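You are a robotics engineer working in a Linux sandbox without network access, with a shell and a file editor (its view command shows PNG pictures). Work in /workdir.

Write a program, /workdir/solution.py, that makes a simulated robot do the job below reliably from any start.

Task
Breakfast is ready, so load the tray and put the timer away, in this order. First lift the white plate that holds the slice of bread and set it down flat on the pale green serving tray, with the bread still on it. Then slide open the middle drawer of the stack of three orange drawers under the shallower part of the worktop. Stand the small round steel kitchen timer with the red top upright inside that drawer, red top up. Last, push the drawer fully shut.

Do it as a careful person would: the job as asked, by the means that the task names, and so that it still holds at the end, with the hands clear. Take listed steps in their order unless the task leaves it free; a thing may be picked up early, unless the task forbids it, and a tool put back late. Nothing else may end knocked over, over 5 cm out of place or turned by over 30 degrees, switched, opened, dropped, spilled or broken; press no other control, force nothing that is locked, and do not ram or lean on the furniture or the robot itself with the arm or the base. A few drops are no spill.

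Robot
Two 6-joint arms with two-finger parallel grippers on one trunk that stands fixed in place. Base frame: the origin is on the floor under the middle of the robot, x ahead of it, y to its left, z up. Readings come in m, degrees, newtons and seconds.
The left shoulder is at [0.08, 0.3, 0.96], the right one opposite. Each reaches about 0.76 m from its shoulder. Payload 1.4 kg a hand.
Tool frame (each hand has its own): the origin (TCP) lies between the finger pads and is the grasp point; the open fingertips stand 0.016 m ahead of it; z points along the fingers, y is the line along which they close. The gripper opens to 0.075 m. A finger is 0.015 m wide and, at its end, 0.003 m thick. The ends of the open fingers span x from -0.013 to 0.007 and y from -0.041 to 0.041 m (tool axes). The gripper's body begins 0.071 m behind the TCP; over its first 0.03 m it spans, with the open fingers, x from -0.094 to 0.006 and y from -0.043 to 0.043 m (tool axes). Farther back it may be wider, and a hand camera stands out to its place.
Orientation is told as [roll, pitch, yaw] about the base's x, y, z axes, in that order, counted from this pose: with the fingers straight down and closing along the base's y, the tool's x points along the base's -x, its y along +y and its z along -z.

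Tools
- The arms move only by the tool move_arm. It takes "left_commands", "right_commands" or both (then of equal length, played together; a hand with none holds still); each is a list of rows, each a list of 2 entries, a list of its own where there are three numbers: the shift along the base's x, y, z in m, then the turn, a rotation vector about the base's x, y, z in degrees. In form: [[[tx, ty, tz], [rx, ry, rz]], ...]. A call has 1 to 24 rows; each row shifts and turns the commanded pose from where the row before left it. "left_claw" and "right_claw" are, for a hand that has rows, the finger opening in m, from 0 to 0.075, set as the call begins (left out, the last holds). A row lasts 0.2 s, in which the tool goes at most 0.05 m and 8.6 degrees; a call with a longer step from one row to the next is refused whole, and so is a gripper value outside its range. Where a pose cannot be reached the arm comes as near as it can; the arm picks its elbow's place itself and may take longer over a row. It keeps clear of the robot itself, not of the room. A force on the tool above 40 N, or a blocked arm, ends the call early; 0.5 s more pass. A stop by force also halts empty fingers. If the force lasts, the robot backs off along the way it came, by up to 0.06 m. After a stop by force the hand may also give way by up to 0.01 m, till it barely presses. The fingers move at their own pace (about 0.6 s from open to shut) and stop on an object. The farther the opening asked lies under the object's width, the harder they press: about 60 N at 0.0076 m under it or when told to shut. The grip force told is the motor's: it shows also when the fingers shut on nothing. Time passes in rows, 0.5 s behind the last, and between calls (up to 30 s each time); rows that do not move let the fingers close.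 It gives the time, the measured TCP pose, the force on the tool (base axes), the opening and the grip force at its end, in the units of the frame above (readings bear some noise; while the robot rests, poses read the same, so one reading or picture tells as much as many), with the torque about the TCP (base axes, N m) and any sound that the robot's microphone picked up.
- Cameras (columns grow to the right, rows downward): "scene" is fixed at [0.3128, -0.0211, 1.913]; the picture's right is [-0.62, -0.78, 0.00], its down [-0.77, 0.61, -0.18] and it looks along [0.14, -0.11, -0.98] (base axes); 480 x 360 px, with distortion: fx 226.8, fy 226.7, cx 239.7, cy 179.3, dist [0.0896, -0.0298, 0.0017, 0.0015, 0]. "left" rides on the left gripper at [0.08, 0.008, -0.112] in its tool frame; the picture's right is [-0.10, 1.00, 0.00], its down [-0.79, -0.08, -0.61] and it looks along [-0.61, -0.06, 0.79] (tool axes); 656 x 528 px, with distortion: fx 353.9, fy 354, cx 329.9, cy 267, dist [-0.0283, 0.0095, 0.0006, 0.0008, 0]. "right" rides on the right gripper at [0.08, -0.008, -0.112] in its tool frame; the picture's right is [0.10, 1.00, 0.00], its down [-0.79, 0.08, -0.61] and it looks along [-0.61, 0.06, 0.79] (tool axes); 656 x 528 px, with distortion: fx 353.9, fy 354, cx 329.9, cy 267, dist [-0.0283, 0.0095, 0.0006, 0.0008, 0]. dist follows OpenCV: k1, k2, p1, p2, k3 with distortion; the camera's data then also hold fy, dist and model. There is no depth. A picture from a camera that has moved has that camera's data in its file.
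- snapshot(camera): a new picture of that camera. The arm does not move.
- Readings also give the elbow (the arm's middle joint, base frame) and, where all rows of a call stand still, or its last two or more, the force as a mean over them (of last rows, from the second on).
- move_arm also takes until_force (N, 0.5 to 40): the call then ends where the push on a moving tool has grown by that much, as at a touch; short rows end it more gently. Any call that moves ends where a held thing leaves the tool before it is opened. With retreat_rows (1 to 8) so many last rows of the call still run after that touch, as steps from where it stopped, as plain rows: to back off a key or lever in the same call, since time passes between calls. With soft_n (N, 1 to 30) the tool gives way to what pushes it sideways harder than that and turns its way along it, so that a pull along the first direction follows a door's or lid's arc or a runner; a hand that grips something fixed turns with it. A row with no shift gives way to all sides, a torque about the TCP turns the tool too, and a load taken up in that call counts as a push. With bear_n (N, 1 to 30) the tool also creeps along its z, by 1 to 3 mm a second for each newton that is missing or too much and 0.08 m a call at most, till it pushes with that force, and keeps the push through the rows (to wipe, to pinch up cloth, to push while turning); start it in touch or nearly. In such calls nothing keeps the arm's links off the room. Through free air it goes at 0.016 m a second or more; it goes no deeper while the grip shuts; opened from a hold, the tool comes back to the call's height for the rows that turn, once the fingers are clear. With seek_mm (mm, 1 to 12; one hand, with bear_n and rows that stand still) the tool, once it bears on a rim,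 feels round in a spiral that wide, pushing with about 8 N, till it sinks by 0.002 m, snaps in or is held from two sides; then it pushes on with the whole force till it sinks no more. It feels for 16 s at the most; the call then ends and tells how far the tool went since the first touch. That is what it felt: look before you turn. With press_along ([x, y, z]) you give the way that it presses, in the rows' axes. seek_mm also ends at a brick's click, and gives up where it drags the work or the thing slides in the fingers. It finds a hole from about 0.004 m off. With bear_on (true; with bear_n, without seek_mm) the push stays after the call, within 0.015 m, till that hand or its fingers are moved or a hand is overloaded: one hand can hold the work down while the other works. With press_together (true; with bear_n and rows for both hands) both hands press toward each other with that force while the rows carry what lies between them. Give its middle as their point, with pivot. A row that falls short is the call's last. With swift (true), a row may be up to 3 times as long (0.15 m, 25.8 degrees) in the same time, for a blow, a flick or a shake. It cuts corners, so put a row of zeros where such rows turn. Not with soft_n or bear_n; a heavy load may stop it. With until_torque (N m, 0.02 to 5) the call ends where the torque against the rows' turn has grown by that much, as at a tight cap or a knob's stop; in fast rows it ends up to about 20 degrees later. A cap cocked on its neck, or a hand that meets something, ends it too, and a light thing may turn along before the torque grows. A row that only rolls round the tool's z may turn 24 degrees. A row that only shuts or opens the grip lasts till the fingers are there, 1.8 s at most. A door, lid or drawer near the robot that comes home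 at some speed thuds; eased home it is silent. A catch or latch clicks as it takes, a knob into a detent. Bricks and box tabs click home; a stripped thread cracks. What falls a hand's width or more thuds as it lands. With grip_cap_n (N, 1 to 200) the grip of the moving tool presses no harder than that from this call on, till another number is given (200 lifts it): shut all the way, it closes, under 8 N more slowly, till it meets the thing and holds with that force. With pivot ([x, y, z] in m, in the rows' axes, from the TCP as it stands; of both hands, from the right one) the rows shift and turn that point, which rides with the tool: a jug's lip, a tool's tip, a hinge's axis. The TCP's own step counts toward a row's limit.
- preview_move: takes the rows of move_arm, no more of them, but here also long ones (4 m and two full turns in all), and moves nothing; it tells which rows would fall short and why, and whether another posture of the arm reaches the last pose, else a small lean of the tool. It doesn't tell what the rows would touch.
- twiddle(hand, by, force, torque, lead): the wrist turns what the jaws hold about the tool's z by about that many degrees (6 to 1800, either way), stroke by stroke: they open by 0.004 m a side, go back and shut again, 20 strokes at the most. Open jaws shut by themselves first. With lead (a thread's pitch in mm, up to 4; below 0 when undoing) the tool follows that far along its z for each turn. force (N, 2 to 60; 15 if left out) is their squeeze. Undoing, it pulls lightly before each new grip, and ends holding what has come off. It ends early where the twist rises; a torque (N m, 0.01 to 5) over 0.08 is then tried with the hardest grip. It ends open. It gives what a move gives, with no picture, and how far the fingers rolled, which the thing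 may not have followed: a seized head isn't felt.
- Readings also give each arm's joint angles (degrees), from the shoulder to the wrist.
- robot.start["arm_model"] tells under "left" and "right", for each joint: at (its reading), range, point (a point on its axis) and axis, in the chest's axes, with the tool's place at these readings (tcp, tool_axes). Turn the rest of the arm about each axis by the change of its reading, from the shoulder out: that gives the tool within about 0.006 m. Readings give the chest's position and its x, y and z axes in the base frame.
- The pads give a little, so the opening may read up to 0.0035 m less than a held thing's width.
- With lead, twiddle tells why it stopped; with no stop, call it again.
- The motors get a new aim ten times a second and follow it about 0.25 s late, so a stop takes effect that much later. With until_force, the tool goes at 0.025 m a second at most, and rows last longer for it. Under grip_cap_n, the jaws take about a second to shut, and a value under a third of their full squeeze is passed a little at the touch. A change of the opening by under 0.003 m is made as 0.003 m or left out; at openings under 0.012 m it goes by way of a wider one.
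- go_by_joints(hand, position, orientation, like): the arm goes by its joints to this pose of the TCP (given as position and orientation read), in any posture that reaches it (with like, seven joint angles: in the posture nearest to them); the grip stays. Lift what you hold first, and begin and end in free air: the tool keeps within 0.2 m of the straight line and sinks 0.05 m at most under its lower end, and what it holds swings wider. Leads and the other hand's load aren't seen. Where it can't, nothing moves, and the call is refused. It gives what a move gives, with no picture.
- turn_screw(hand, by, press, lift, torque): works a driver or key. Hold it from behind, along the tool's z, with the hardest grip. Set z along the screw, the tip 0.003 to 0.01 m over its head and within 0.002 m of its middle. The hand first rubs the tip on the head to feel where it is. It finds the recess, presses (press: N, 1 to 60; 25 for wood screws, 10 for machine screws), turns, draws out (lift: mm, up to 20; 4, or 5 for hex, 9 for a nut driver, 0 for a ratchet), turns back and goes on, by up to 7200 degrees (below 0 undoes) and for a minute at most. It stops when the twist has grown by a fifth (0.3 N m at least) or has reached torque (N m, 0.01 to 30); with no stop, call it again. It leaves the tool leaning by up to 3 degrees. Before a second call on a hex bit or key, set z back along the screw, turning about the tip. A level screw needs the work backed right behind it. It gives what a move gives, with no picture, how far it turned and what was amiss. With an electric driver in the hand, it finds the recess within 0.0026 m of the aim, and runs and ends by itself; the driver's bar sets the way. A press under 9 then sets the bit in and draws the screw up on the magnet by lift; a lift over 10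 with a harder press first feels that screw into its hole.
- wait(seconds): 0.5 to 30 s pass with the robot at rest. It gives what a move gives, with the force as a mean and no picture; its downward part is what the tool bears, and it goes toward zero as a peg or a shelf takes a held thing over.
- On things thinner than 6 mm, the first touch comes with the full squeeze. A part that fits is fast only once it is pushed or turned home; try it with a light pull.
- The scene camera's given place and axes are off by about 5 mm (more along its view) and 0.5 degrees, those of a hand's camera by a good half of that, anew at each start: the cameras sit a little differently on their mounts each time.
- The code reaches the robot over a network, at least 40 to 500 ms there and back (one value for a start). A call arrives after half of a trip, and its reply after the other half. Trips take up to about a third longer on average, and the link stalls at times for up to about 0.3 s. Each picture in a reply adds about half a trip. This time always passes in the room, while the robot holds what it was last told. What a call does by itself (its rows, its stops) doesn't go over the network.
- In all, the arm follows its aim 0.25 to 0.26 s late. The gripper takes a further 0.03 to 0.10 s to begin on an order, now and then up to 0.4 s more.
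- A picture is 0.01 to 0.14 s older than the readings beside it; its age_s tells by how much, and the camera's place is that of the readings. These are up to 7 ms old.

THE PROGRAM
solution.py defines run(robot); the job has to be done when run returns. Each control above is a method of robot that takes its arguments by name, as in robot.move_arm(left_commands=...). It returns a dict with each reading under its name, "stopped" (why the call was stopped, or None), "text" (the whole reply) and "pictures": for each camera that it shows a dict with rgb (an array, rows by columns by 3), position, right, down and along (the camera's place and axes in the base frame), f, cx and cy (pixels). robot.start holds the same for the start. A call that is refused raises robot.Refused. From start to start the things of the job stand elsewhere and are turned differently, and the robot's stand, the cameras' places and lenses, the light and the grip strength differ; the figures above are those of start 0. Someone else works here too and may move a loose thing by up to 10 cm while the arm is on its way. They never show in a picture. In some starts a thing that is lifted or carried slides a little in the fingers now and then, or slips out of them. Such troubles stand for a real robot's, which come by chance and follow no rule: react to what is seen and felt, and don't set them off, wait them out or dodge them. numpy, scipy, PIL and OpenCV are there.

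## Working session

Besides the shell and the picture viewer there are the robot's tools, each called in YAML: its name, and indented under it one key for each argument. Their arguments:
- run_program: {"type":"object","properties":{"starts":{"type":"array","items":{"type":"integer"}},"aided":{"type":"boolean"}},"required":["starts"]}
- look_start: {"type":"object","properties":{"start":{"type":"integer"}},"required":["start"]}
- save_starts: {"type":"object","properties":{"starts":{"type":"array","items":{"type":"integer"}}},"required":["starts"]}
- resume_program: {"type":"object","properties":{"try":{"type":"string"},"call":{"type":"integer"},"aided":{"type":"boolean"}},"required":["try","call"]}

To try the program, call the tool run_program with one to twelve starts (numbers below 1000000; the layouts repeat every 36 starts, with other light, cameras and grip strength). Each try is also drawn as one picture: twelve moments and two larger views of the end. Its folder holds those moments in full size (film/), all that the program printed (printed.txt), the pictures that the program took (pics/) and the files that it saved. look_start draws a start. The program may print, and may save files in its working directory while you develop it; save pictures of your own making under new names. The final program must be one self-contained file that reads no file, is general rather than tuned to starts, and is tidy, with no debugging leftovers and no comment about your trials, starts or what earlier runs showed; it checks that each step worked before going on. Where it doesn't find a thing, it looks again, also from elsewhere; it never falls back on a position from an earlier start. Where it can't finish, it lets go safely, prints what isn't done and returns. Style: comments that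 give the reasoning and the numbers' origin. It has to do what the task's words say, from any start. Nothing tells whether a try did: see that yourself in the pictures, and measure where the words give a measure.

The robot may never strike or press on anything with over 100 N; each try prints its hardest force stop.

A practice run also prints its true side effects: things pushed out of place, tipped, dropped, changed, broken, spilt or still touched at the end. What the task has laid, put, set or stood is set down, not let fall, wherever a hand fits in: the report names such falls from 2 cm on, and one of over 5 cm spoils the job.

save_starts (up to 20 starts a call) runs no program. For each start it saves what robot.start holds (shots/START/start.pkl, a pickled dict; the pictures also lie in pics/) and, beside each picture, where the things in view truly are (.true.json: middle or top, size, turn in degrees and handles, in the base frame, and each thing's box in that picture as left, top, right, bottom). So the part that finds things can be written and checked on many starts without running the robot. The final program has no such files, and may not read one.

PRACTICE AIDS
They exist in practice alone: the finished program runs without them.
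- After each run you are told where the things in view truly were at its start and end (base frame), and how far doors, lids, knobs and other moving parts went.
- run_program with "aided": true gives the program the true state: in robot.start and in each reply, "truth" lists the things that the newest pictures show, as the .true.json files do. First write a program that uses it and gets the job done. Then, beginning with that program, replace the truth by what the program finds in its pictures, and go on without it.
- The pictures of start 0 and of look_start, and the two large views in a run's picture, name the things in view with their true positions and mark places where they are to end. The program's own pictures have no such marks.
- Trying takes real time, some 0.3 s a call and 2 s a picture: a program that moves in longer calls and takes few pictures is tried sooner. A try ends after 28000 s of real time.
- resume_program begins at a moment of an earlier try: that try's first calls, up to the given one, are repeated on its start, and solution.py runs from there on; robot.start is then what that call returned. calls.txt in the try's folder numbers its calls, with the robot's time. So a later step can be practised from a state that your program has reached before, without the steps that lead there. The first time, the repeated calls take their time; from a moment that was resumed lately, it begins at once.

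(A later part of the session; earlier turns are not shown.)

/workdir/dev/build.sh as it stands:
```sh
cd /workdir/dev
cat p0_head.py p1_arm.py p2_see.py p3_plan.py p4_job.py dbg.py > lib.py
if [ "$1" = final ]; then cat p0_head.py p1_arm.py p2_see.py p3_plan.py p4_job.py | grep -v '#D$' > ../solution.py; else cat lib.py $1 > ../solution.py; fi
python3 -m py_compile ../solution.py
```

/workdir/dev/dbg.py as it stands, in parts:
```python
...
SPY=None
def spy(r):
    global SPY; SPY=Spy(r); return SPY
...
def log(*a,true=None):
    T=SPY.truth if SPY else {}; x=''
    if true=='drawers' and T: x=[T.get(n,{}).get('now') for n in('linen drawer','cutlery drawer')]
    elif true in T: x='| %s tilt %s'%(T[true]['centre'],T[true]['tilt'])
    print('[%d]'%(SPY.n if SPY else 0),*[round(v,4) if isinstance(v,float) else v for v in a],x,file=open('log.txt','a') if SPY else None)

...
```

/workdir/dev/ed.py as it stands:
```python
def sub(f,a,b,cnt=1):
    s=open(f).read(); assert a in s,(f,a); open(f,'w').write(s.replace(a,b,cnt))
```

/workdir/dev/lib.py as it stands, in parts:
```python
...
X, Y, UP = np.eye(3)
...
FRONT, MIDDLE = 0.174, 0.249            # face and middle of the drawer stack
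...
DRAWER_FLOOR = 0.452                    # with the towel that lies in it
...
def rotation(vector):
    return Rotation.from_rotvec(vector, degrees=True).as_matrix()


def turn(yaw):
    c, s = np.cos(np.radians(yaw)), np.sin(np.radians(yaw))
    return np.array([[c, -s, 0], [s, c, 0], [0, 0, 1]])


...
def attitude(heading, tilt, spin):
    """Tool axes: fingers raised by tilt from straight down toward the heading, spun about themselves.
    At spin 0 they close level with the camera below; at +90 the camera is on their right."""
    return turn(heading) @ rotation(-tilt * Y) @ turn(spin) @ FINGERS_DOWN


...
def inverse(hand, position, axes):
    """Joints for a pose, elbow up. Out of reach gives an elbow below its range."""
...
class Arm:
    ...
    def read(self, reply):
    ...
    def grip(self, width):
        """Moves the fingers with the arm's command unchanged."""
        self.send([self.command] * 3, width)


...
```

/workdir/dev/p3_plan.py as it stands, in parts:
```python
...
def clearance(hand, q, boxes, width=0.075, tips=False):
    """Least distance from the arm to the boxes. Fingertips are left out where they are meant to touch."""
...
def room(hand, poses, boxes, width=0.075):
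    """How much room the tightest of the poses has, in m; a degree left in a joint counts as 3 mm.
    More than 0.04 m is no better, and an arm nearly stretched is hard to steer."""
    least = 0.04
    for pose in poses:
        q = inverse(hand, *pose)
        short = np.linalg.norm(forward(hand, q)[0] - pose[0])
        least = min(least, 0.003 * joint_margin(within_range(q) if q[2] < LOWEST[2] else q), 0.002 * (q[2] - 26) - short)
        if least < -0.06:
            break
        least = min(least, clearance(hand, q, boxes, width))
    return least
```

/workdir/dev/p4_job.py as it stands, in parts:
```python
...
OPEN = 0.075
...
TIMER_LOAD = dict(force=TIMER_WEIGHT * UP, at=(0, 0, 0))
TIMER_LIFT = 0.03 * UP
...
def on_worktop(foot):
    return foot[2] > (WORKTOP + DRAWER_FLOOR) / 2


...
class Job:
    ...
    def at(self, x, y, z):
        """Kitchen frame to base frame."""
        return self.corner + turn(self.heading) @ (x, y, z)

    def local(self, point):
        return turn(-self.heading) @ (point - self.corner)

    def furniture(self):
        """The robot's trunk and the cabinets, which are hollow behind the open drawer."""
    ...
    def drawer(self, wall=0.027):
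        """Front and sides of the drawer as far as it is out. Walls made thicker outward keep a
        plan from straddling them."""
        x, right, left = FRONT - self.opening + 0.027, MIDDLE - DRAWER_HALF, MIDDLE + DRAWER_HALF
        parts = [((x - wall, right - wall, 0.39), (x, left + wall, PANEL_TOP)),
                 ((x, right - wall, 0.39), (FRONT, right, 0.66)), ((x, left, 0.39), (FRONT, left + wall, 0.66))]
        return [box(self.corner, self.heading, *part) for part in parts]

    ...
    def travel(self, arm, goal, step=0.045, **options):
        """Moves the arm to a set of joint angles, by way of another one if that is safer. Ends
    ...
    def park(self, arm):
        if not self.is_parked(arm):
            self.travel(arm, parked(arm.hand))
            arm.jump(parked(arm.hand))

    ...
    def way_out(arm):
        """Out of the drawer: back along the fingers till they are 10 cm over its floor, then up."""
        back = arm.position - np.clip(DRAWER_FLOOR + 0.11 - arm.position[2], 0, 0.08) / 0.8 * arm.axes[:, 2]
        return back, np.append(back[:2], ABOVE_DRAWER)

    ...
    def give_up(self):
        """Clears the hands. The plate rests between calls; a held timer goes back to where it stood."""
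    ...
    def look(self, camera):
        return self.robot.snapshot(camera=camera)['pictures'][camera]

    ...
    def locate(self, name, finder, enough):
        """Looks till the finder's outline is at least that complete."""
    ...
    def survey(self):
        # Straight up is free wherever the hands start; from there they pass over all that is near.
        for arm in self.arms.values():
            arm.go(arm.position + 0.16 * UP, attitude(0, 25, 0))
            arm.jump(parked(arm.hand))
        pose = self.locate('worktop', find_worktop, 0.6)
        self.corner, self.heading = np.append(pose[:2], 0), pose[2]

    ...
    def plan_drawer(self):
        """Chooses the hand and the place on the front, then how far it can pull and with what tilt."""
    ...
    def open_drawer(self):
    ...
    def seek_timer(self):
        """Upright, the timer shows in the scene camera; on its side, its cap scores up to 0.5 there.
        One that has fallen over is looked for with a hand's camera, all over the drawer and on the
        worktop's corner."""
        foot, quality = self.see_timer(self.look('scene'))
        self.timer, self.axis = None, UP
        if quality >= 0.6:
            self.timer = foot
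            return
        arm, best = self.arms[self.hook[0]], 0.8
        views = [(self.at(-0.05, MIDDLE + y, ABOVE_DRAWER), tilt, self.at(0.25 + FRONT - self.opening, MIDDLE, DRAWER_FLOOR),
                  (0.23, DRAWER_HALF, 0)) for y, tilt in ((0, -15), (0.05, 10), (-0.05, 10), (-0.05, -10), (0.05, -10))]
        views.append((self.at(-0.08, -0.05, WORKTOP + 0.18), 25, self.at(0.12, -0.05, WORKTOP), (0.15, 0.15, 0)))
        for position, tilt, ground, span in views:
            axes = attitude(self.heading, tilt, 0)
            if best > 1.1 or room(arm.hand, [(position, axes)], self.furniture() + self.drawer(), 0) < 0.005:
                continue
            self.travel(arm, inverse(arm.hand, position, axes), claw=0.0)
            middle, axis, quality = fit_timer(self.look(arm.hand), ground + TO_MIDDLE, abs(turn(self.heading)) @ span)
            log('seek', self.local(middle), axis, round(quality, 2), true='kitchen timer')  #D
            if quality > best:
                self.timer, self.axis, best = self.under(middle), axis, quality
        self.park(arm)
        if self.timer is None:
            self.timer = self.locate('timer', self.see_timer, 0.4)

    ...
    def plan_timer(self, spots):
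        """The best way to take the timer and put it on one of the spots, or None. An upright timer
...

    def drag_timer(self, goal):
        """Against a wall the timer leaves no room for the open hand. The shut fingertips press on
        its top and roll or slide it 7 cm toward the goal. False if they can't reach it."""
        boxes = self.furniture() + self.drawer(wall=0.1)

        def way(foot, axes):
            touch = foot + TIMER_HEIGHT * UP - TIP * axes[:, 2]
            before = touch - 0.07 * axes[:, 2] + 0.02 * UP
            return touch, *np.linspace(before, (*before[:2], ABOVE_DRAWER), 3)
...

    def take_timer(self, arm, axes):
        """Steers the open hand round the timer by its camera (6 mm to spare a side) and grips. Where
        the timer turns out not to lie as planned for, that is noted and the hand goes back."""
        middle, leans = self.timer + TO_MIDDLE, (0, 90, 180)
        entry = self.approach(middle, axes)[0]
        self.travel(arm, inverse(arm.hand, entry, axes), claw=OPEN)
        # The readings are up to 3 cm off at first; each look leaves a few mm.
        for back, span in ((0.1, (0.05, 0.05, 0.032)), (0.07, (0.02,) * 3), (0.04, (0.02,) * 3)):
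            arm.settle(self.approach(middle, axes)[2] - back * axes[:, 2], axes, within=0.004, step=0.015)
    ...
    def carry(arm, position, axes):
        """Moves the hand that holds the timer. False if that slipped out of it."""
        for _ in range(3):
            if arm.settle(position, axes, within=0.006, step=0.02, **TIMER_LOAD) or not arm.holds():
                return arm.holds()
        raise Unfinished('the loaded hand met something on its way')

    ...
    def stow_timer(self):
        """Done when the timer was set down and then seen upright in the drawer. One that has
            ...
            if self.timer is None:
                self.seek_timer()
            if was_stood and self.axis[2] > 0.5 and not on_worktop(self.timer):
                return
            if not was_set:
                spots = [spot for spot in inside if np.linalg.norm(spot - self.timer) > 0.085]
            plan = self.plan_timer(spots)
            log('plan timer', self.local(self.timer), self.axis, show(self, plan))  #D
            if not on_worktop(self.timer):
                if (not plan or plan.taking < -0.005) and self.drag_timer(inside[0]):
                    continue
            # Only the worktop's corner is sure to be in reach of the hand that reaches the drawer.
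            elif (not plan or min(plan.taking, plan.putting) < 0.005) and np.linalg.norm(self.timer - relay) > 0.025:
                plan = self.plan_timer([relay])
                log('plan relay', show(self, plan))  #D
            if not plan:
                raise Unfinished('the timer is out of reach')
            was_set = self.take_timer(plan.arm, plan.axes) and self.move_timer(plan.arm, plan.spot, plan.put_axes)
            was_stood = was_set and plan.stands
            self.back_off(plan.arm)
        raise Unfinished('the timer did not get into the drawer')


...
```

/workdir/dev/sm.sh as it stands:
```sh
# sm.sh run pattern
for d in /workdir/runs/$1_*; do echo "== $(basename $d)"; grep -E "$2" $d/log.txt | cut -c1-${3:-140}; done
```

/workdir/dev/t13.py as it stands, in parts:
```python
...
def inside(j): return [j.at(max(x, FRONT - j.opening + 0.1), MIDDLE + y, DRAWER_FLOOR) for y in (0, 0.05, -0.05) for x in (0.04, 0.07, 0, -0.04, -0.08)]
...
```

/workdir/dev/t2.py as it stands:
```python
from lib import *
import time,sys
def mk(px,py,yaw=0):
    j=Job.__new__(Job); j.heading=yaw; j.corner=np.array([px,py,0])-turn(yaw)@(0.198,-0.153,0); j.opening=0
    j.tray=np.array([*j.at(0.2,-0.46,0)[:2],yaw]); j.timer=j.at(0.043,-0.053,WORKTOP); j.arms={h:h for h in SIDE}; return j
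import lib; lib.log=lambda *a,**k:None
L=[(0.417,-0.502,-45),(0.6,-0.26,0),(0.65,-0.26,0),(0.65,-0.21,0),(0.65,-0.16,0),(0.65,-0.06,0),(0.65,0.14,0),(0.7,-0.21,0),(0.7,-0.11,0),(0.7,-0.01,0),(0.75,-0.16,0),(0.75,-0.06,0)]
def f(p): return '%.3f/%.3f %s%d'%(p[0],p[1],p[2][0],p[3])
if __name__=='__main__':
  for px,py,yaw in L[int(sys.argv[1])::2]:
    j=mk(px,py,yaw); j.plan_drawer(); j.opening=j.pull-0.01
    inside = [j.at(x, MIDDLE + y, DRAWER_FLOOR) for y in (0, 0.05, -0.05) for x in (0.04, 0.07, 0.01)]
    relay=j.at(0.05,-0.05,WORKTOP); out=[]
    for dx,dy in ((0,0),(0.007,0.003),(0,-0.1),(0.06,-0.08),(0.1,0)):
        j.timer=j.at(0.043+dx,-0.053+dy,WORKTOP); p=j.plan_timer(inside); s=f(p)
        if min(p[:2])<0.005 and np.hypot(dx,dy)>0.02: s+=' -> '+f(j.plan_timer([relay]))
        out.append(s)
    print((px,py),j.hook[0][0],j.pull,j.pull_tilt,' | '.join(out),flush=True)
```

```bash
cd /workdir/dev; cp p4_job.py bak1/p4_with_drag.py; cat > /tmp/e.py <<'E'
from ed import sub
import re
f='p4_job.py'
s=open(f).read()
a=s.index("    def drag_timer"); b=s.index("    def take_timer")
open(f,'w').write(s[:a]+s[b:])
sub(f,"""            if not on_worktop(self.timer):
                if (not plan or plan.taking < -0.005) and self.drag_timer(inside[0]):
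                    continue
            # Only the worktop's corner is sure to be in reach of the hand that reaches the drawer.
            elif (not plan or min(plan.taking, plan.putting) < 0.005) and np.linalg.norm(self.timer - relay) > 0.025:
""","""            # Only the worktop's corner is sure to be in reach of the hand that reaches the drawer.
            tight = not plan or min(plan.taking, plan.putting) < 0.005
            if tight and on_worktop(self.timer) and np.linalg.norm(self.timer - relay) > 0.025:
""")
sub(f,"best > 1.1","best > 1.2")
sub('p3_plan.py',"""    More than 0.04 m is no better, and an arm nearly stretched is hard to steer.\"\"\"""","""    More than 0.04 m is no better, an arm nearly stretched is hard to steer, and brushing against
    something counts threefold.\"\"\"""")
sub('p3_plan.py',"""        least = min(least, clearance(hand, q, boxes, width))
""","""        gap = clearance(hand, q, boxes, width)
        least = min(least, gap, 3 * gap)
""")
E
PYTHONPATH=. python3 /tmp/e.py; cat > h3.py <<'E'

EPISODES = 3
def tt(job):
    t = SPY.truth['kitchen timer']; return '%s tilt %d' % (job.local(np.array(t['centre'])).round(3), t['tilt'])
_move = Job.move_timer
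def dropping(job, arm, spot, axes):
    if not job.to_drop or on_worktop(spot): return _move(job, arm, spot, axes)
    job.to_drop = False; rng = job.rng
    axes = arm.axes
    way = [arm.position + TIMER_LIFT] if on_worktop(arm.position) else job.way_out(arm)
    if all(job.carry(arm, p, axes) for p in way):
        boxes = job.furniture() + job.drawer()
        for _ in range(400):
            p = job.at(rng.uniform(0.0, 0.06), rng.uniform(0.115, 0.28), min(0.97, rng.uniform(0.78, 1.2)))
            a = attitude(job.heading + rng.uniform(-90, 90), rng.uniform(-20, 75), rng.uniform(-50, 50))
            if room(arm.hand, [(p, a)], boxes) > 0.03 and (a @ axes.T)[2, 2] < 0.85: break
        job.travel(arm, inverse(arm.hand, p, a), step=0.02, **TIMER_LOAD)
        arm.grip(OPEN)
    job.park(arm); job.look('scene'); job.look('scene'); log('DROPPED', tt(job))
    return False
Job.move_timer = dropping
def run(robot):
    robot = spy(robot)
    job = Job(robot); job.survey()
    job.rng = np.random.default_rng(int(robot.start['pictures']['scene']['rgb'].sum()))
    job.tray = job.locate('tray', job.see_tray, 0.35)
    job.timer = job.locate('timer', job.see_timer, 0.4)
    job.open_drawer()
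    for k in range(EPISODES):
        try:
            job.to_drop = True
            job.stow_timer(); log('RESULT ok', tt(job))
        except (Unfinished, robot.Refused) as e:
            log('RESULT FAIL', e, tt(job))
            try: job.give_up()
            except (Unfinished, robot.Refused) as e: log('RESULT GIVEUP FAIL', e)
            break
E
bash build.sh h3.py; cat > t20.py <<'E'
# plans for the natural landings
from t2 import *
land=[(0.069,0.156,180),(0.005,0.109,180),(0.043,0.1,0),(0.012,0.096,0),(0.035,0.096,90),(0.041,0.33,90),(-0.088,0.11,90),(-0.081,0.238,0),(0.15,0.2,90),(0.2,0.15,90),(0.15,0.11,180)]
px,py,yaw=L[int(sys.argv[1])]
j=mk(px,py,yaw); j.plan_drawer(); j.opening=j.pull+0.005
ins=[j.at(max(x, FRONT - j.opening + 0.1), MIDDLE + y, DRAWER_FLOOR) for y in (0, 0.045, -0.045, 0.09, -0.09) for x in (0.04, 0.07, 0, -0.04, -0.08)]
for x,y,t in land:
    out=[]; t0=time.time()
    for ya in ((0,60,120,180,240,300) if t==90 else (0,)):
        j.timer=j.at(x,y,DRAWER_FLOOR); j.axis=turn(yaw+ya)@rotation(t*Y)@UP
        p=j.plan_timer([s for s in ins if np.linalg.norm(s-j.timer)>0.085]); out.append('%d/%d%s'%(1000*p.taking,1000*p.putting,'S' if p.stands else '') if p else 'none')
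    print((px,py),(x,y,t),' '.join(out),'%.0fs'%(time.time()-t0),flush=True)
E
(timeout 550 python3 t20.py 2 > /tmp/a.txt & timeout 550 python3 t20.py 11 > /tmp/b.txt; wait); cat /tmp/a.txt /tmp/b.txt
```

```text
(0.65, -0.26) (0.069, 0.156, 180) 38/16 9s
(0.65, -0.26) (0.005, 0.109, 180) 31/16 9s
(0.65, -0.26) (0.043, 0.1, 0) 22/38S 4s
(0.65, -0.26) (0.012, 0.096, 0) 21/38S 5s
(0.65, -0.26) (0.035, 0.096, 90) 0/32 none 3/24S 0/26 none 12/9 54s
(0.65, -0.26) (0.041, 0.33, 90) 25/14 26/13 27/27 22/32 33/25S 22/22 74s
(0.65, -0.26) (-0.088, 0.11, 90) -15/32 5/38S -23/32 -15/26 12/9 -23/26 98s
(0.65, -0.26) (-0.081, 0.238, 0) 17/25S 10s
(0.65, -0.26) (0.15, 0.2, 90) 22/9 19/32 none 4/24S 19/26 -44/-2 58s
(0.65, -0.26) (0.2, 0.15, 90) none none none none none none 1s
(0.65, -0.26) (0.15, 0.11, 180) -30/2 5s
(0.75, -0.06) (0.069, 0.156, 180) 24/7 3s
(0.75, -0.06) (0.005, 0.109, 180) 28/7 7s
(0.75, -0.06) (0.043, 0.1, 0) 1/30S 4s
(0.75, -0.06) (0.012, 0.096, 0) 9/30S 4s
(0.75, -0.06) (0.035, 0.096, 90) none none 0/6S none none 10/7 23s
(0.75, -0.06) (0.041, 0.33, 90) 0/9 8/7 22/30 6/7S 9/7S 22/30 56s
(0.75, -0.06) (-0.088, 0.11, 90) 8/29 -30/32 -35/29 8/30 -25/9 -35/30 79s
(0.75, -0.06) (-0.081, 0.238, 0) 14/14S 6s
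(0.75, -0.06) (0.15, 0.2, 90) none none none none none none 2s
(0.75, -0.06) (0.2, 0.15, 90) none none none none none none 2s
(0.75, -0.06) (0.15, 0.11, 180) none 0s
```

run_program:
  starts: [4040,4044,4039,4034,4068,4052]
  aided: true

```text
start 4040: the program ran to its end; ended at 719 s after 336 calls; force stops 0; side effects: timer was dropped, not set down; picture: runs/053_start4040/film.png
truly, at the start (base frame, m): side plate middle [0.65, -0.26, 0.924], turned -90.0 degrees; serving tray top [0.662, -0.571, 0.917], turned 1.0 degrees; linen drawer middle [0.813, 0.142, 0.535], slid to 0.0 (shut 0.0, open 0.4); kitchen timer middle [0.495, -0.16, 0.931], turned -90.0 degrees; dial middle [0.495, -0.16, 0.962], turned to 0.0 degrees (shut 0.0, open 355.0); slice of bread middle [0.649, -0.26, 0.927]; disposal switch middle [0.63, 0.433, 0.77], turned to -7.0 degrees (shut -7.0, open 7.0); utensil drawer middle [0.657, -0.383, 0.767], slid to 0.0 (shut 0.0, open 0.4); serving tray middle [0.662, -0.571, 0.923], turned 0.0 degrees
truly, at the end (base frame, m): side plate middle [0.65, -0.26, 0.924], turned -90.0 degrees; serving tray top [0.662, -0.571, 0.917], turned 1.0 degrees; linen drawer middle [0.457, 0.142, 0.535], slid to 0.356 (shut 0.0, open 0.4); kitchen timer middle [0.539, 0.151, 0.47], turned -170.0 degrees; inside of the linen drawer top [0.504, 0.142, 0.449], turned -90.0 degrees
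truly, parts that move: linen drawer slides from 0 (shut) to 400 (open) mm: 0 at the start, 0 to 365.1 on the way, 356 at the end; dial turns from 0 (shut) to 355 (open) degrees: 0 at the start, 0 to 1.8 on the way, 0.3 at the end; disposal switch turns from -7 (shut) to 7 (open) degrees: -7 at the start, -7 to -7 on the way, -7 at the end; utensil drawer slides from 0 (shut) to 400 (open) mm: 0 at the start, 0 to 0 on the way, 0 at the end; cutlery drawer slides from 0 (shut) to 400 (open) mm: 0 at the start, 0 to 0 on the way, -0 at the end; pan drawer slides from 0 (shut) to 400 (open) mm: 0 at the start, 0 to 0 on the way, 0 at the end; crockery cabinet door turns from 0 (shut) to 105 (open) degrees: 0 at the start, 0 to 0 on the way, 0 at the end

start 4044: the program ran to its end; ended at 556 s after 330 calls; force stops 0; side effects: timer was dropped, not set down; picture: runs/053_start4044/film.png
truly, at the start (base frame, m): side plate middle [0.65, -0.21, 0.924], turned -90.0 degrees; serving tray top [0.63, -0.555, 0.917], turned -5.0 degrees; linen drawer middle [0.813, 0.192, 0.535], slid to 0.0 (shut 0.0, open 0.4); kitchen timer middle [0.495, -0.11, 0.931], turned -90.0 degrees; dial middle [0.495, -0.11, 0.962], turned to 0.0 degrees (shut 0.0, open 355.0); slice of bread middle [0.649, -0.21, 0.927]; utensil drawer middle [0.657, -0.333, 0.767], slid to 0.0 (shut 0.0, open 0.4); serving tray middle [0.63, -0.555, 0.923], turned -6.0 degrees
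truly, at the end (base frame, m): side plate middle [0.65, -0.21, 0.924], turned -90.0 degrees; serving tray top [0.63, -0.555, 0.917], turned -5.0 degrees; linen drawer middle [0.473, 0.192, 0.535], slid to 0.3396 (shut 0.0, open 0.4); kitchen timer middle [0.514, 0.184, 0.47], turned 174.0 degrees
truly, parts that move: linen drawer slides from 0 (shut) to 400 (open) mm: 0 at the start, 0 to 348.5 on the way, 339.6 at the end; dial turns from 0 (shut) to 355 (open) degrees: 0 at the start, 0 to 0.7 on the way, 0.7 at the end; utensil drawer slides from 0 (shut) to 400 (open) mm: 0 at the start, 0 to 0 on the way, 0 at the end; cutlery drawer slides from 0 (shut) to 400 (open) mm: 0 at the start, 0 to 0 on the way, -0 at the end; pan drawer slides from 0 (shut) to 400 (open) mm: 0 at the start, 0 to 0 on the way, 0 at the end; crockery cabinet door turns from 0 (shut) to 105 (open) degrees: 0 at the start, 0 to 0 on the way, 0 at the end

start 4039: the program ran to its end; ended at 172 s after 106 calls; force stops 0; side effects: timer tipped; timer was dropped, not set down; timer doesn't lie flat; kitchen timer was let fall 38 cm into its place; picture: runs/053_start4039/film.png
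truly, at the start (base frame, m): side plate middle [0.65, -0.16, 0.924], turned -90.0 degrees; serving tray top [0.661, -0.475, 0.917], turned -173.0 degrees; linen drawer middle [0.813, 0.242, 0.535], slid to 0.0 (shut 0.0, open 0.4); kitchen timer middle [0.495, -0.06, 0.931], turned -90.0 degrees; dial middle [0.495, -0.06, 0.962], turned to 0.0 degrees (shut 0.0, open 355.0); disposal switch middle [0.63, 0.533, 0.77], turned to -7.0 degrees (shut -7.0, open 7.0); utensil drawer middle [0.657, -0.283, 0.767], slid to 0.0 (shut 0.0, open 0.4); slice of bread middle [0.649, -0.16, 0.927]; serving tray middle [0.661, -0.475, 0.923], turned -174.0 degrees; cutlery drawer middle [0.816, 0.242, 0.767], slid to 0.0 (shut 0.0, open 0.4)
truly, at the end (base frame, m): side plate middle [0.65, -0.16, 0.924], turned -90.0 degrees; serving tray top [0.661, -0.475, 0.917], turned -173.0 degrees; linen drawer middle [0.467, 0.242, 0.535], slid to 0.3453 (shut 0.0, open 0.4); kitchen timer middle [0.562, 0.089, 0.48], turned -89.0 degrees; inside of the linen drawer top [0.515, 0.242, 0.449], turned -90.0 degrees
truly, parts that move: linen drawer slides from 0 (shut) to 400 (open) mm: 0 at the start, 0 to 347.8 on the way, 345.3 at the end; dial turns from 0 (shut) to 355 (open) degrees: 0 at the start, 0 to 0 on the way, 0 at the end; disposal switch turns from -7 (shut) to 7 (open) degrees: -7 at the start, -7 to -7 on the way, -7 at the end; utensil drawer slides from 0 (shut) to 400 (open) mm: 0 at the start, 0 to 0 on the way, 0 at the end; cutlery drawer slides from 0 (shut) to 400 (open) mm: 0 at the start, 0 to 0 on the way, -0 at the end; pan drawer slides from 0 (shut) to 400 (open) mm: 0 at the start, 0 to 0 on the way, 0 at the end

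start 4034: the program ran to its end; ended at 159 s after 99 calls; force stops 0; side effects: timer tipped; timer was dropped, not set down; timer doesn't lie flat; picture: runs/053_start4034/film.png
truly, at the start (base frame, m): side plate middle [0.75, -0.06, 0.924], turned -90.0 degrees; serving tray top [0.775, -0.344, 0.917], turned -1.0 degrees; linen drawer middle [0.913, 0.342, 0.535], slid to 0.0 (shut 0.0, open 0.4); kitchen timer middle [0.595, 0.04, 0.931], turned -90.0 degrees; dial middle [0.595, 0.04, 0.962], turned to 0.0 degrees (shut 0.0, open 355.0); serving tray middle [0.775, -0.344, 0.923], turned -2.0 degrees; utensil drawer middle [0.757, -0.183, 0.767], slid to 0.0 (shut 0.0, open 0.4); slice of bread middle [0.749, -0.06, 0.927]
truly, at the end (base frame, m): side plate middle [0.75, -0.06, 0.924], turned -90.0 degrees; serving tray top [0.775, -0.344, 0.917], turned -1.0 degrees; linen drawer middle [0.533, 0.342, 0.535], slid to 0.3795 (shut 0.0, open 0.4); kitchen timer middle [0.407, 0.217, 0.481], turned 135.0 degrees; inside of the linen drawer top [0.581, 0.342, 0.449], turned -90.0 degrees
truly, parts that move: linen drawer slides from 0 (shut) to 400 (open) mm: 0 at the start, 0 to 380.2 on the way, 379.5 at the end; dial turns from 0 (shut) to 355 (open) degrees: 0 at the start, 0 to 0.5 on the way, 0.5 at the end; utensil drawer slides from 0 (shut) to 400 (open) mm: 0 at the start, 0 to 0 on the way, 0 at the end; cutlery drawer slides from 0 (shut) to 400 (open) mm: 0 at the start, 0 to 0 on the way, -0 at the end; disposal switch turns from -7 (shut) to 7 (open) degrees: -7 at the start, -7 to -7 on the way, -7 at the end; pan drawer slides from 0 (shut) to 400 (open) mm: 0 at the start, 0 to 0 on the way, 0 at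 the end

start 4068: the program ran to its end; ended at 371 s after 206 calls; force stops 0; side effects: timer tipped; timer was dropped, not set down; timer doesn't lie flat; kitchen timer was let fall 43 cm into its place; picture: runs/053_start4068/film.png
truly, at the start (base frame, m): side plate middle [0.7, -0.21, 0.924], turned -90.0 degrees; serving tray top [0.69, -0.5, 0.917], turned 6.0 degrees; linen drawer middle [0.863, 0.192, 0.535], slid to 0.0 (shut 0.0, open 0.4); kitchen timer middle [0.545, -0.11, 0.931], turned -90.0 degrees; dial middle [0.545, -0.11, 0.962], turned to 0.0 degrees (shut 0.0, open 355.0); slice of bread middle [0.699, -0.21, 0.927]; utensil drawer middle [0.707, -0.333, 0.767], slid to 0.0 (shut 0.0, open 0.4); disposal switch middle [0.68, 0.483, 0.77], turned to -7.0 degrees (shut -7.0, open 7.0); serving tray middle [0.69, -0.5, 0.923], turned 5.0 degrees
truly, at the end (base frame, m): side plate middle [0.7, -0.21, 0.924], turned -90.0 degrees; serving tray top [0.69, -0.5, 0.917], turned 6.0 degrees; linen drawer middle [0.504, 0.192, 0.535], slid to 0.3589 (shut 0.0, open 0.4); kitchen timer middle [0.539, 0.046, 0.48], turned 81.0 degrees; inside of the linen drawer top [0.551, 0.192, 0.449], turned -90.0 degrees
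truly, parts that move: linen drawer slides from 0 (shut) to 400 (open) mm: 0 at the start, 0 to 358.9 on the way, 358.9 at the end; dial turns from 0 (shut) to 355 (open) degrees: 0 at the start, 0 to 1.7 on the way, 0 at the end; utensil drawer slides from 0 (shut) to 400 (open) mm: 0 at the start, 0 to 0 on the way, 0 at the end; disposal switch turns from -7 (shut) to 7 (open) degrees: -7 at the start, -7 to -7 on the way, -7 at the end; cutlery drawer slides from 0 (shut) to 400 (open) mm: 0 at the start, 0 to 0 on the way, -0 at the end; pan drawer slides from 0 (shut) to 400 (open) mm: 0 at the start, 0 to 0 on the way, 0 at the end

start 4052: the program ran to its end; ended at 564 s after 308 calls; force stops 0; side effects: timer tipped; timer was dropped, not set down; timer doesn't lie flat; picture: runs/053_start4052/film.png
truly, at the start (base frame, m): side plate middle [0.6, -0.26, 0.924], turned -90.0 degrees; serving tray top [0.634, -0.606, 0.917], turned 5.0 degrees; linen drawer middle [0.763, 0.142, 0.535], slid to 0.0 (shut 0.0, open 0.4); kitchen timer middle [0.445, -0.16, 0.931], turned -90.0 degrees; dial middle [0.445, -0.16, 0.962], turned to 0.0 degrees (shut 0.0, open 355.0); slice of bread middle [0.599, -0.26, 0.927]; utensil drawer middle [0.607, -0.383, 0.767], slid to 0.0 (shut 0.0, open 0.4); cutlery drawer middle [0.766, 0.142, 0.767], slid to 0.0 (shut 0.0, open 0.4); serving tray middle [0.634, -0.606, 0.923], turned 4.0 degrees
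truly, at the end (base frame, m): side plate middle [0.6, -0.26, 0.924], turned -90.0 degrees; serving tray top [0.634, -0.606, 0.917], turned 5.0 degrees; linen drawer middle [0.438, 0.142, 0.535], slid to 0.3244 (shut 0.0, open 0.4); kitchen timer middle [0.308, 0.089, 0.481], turned 164.0 degrees; inside of the linen drawer top [0.486, 0.142, 0.449], turned -90.0 degrees
truly, parts that move: linen drawer slides from 0 (shut) to 400 (open) mm: 0 at the start, 0 to 324.4 on the way, 324.4 at the end; dial turns from 0 (shut) to 355 (open) degrees: 0 at the start, 0 to 0 on the way, 0 at the end; utensil drawer slides from 0 (shut) to 400 (open) mm: 0 at the start, 0 to 0 on the way, 0 at the end; cutlery drawer slides from 0 (shut) to 400 (open) mm: 0 at the start, 0 to 0 on the way, -0 at the end; disposal switch turns from -7 (shut) to 7 (open) degrees: -7 at the start, -7 to -7 on the way, -7 at the end; pan drawer slides from 0 (shut) to 400 (open) mm: 0 at the start, 0 to 0 on the way, 0 at the end
```

```bash
cd /workdir/dev; bash sm.sh 053 'STOP|leant|DROPPED|RESULT|plan timer|plan relay' 130; cat ../runs/053_*/printed.txt | tail
```

```text
== 053_start4034
[68] plan timer [ 0.0447 -0.0562  0.914 ] [0. 0. 1.] 39/37 l(-30,45)>(30,45) l0 
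[86] DROPPED [-0.142  0.111  0.481] tilt 84 
[99] plan timer [-0.1385  0.1193  0.452 ] [0.2975 0.9547 0.    ] none 
[99] RESULT FAIL the timer is out of reach [-0.142  0.111  0.481] tilt 84 
== 053_start4039
[75] plan timer [ 0.0425 -0.0514  0.914 ] [0. 0. 1.] 39/38 l(-46,40)>(-1,40) l0 
[97] DROPPED [0.125 0.101 0.48 ] tilt 90 
[106] plan timer [0.1339 0.1067 0.452 ] [ 0.9995 -0.033   0.    ] none 
[106] RESULT FAIL the timer is out of reach [0.125 0.101 0.48 ] tilt 90 
== 053_start4040
[73] plan timer [ 0.042  -0.0528  0.914 ] [0. 0. 1.] 39/38 l(-45,50)>(-30,50) l0 
[92] DROPPED [0.054 0.163 0.47 ] tilt 0 
[97] plan timer [0.0586 0.1681 0.452 ] [0. 0. 1.] 38/38 l(-45,35)>(-15,35) l0 
[140] RESULT ok [0.046 0.294 0.47 ] tilt 0 
[141] plan timer [0.0497 0.2983 0.452 ] [0. 0. 1.] 35/36 l(30,25)>(-45,25) l0 
[161] DROPPED [0.065 0.147 0.483] tilt 89 
[170] plan timer [0.0766 0.1352 0.452 ] [0.477  0.8789 0.    ] 19/32 l(-28,45)>(30,30) l90@120 
[215] plan timer [0.0521 0.2205 0.452 ] [-0.5197  0.8543  0.    ] 29/24 l(-59,35)>(90,-35) l20 
[259] RESULT ok [-0.038  0.224  0.47 ] tilt 0 
[260] plan timer [-0.0319  0.2283  0.452 ] [0. 0. 1.] 30/25 l(-120,20)>(30,20) l0 
[288] DROPPED [0.043 0.11  0.468] tilt 3 
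[293] plan timer [0.0474 0.1195 0.452 ] [0. 0. 1.] 29/38 l(-60,50)>(-30,50) l0 
[336] RESULT ok [0.079 0.251 0.47 ] tilt 0 
== 053_start4044
[108] plan timer [ 0.0496 -0.0535  0.914 ] [0. 0. 1.] 39/38 l(-45,45)>(-30,45) l0 
[127] DROPPED [0.071 0.164 0.47 ] tilt 1 
[132] plan timer [0.0586 0.1515 0.452 ] [0. 0. 1.] 38/38 l(-45,35)>(-30,35) l0 
[182] RESULT ok [0.045 0.245 0.47 ] tilt 0 
[183] plan timer [0.0328 0.2301 0.452 ] [0. 0. 1.] 30/27 l(-45,25)>(75,25) l0 
[202] DROPPED [0.034 0.144 0.469] tilt 5 
[207] plan timer [0.022  0.1273 0.452 ] [0. 0. 1.] 35/38 l(-75,45)>(-30,45) l0 
[254] RESULT ok [0.089 0.246 0.47 ] tilt 0 
[255] plan timer [0.0781 0.232  0.452 ] [0. 0. 1.] 29/33 l(-45,40)>(45,40) l0 
[276] DROPPED [0.026 0.152 0.469] tilt 6 
[281] plan timer [0.0132 0.1363 0.452 ] [0. 0. 1.] 35/39 l(-75,40)>(-15,40) l0 
[330] RESULT ok [0.075 0.247 0.47 ] tilt 0 
== 053_start4052
[61] plan timer [ 0.0429 -0.0562  0.914 ] [0. 0. 1.] 35/37 l(-46,45)>(-46,45) l0 
[81] DROPPED [-0.06   0.224  0.47 ] tilt 1 
[86] plan timer [-0.0311  0.2329  0.452 ] [0. 0. 1.] 23/18 l(-121,20)>(89,20) l0 
[140] RESULT ok [0.006 0.334 0.471] tilt 3 
[141] plan timer [0.0329 0.34   0.452 ] [0. 0. 1.] 33/33 l(59,30)>(-46,30) l0 
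[167] DROPPED [0.051 0.256 0.483] tilt 89 
[176] plan timer [0.0617 0.2529 0.452 ] [ 0.989  -0.1479  0.    ] 8/7 l(-9,15)>(74,15) l90@75 
[224] plan timer [-0.035  0.253  0.452] [0.2911 0.9567 0.    ] 18/32 l(73,-20)>(44,50) l20 
[271] RESULT ok [0.077 0.327 0.471] tilt 3 
[272] plan timer [0.1038 0.3344 0.452 ] [0. 0. 1.] 34/32 l(44,50)>(-46,50) l0 
[294] DROPPED [-0.12   0.187  0.481] tilt 88 
[308] plan timer [-0.0951  0.2017  0.452 ] [0.2421 0.9702 0.    ] none 
[308] RESULT FAIL the timer is out of reach [-0.12   0.187  0.481] tilt 88 
== 053_start4068
[105] plan timer [ 0.0489 -0.0553  0.914 ] [0. 0. 1.] 39/37 l(-45,50)>(-30,50) l0 
[126] DROPPED [0.008 0.301 0.47 ] tilt 1 
[131] plan timer [0.0018 0.3083 0.452 ] [0. 0. 1.] 33/36 l(60,25)>(-45,25) l0 
[174] RESULT ok [0.014 0.201 0.47 ] tilt 0 
[175] plan timer [0.0079 0.2083 0.452 ] [0. 0. 1.] 37/36 l(-45,20)>(-30,20) l0 
[197] DROPPED [0.046 0.091 0.48 ] tilt 90 
[206] plan timer [0.0304 0.096  0.452 ] [-0.9877  0.1561  0.    ] none 
[206] RESULT FAIL the timer is out of reach [0.046 0.091 0.48 ] tilt 90 
```

```bash
cd /workdir/dev; bash build.sh
```

```text
(no output)
```

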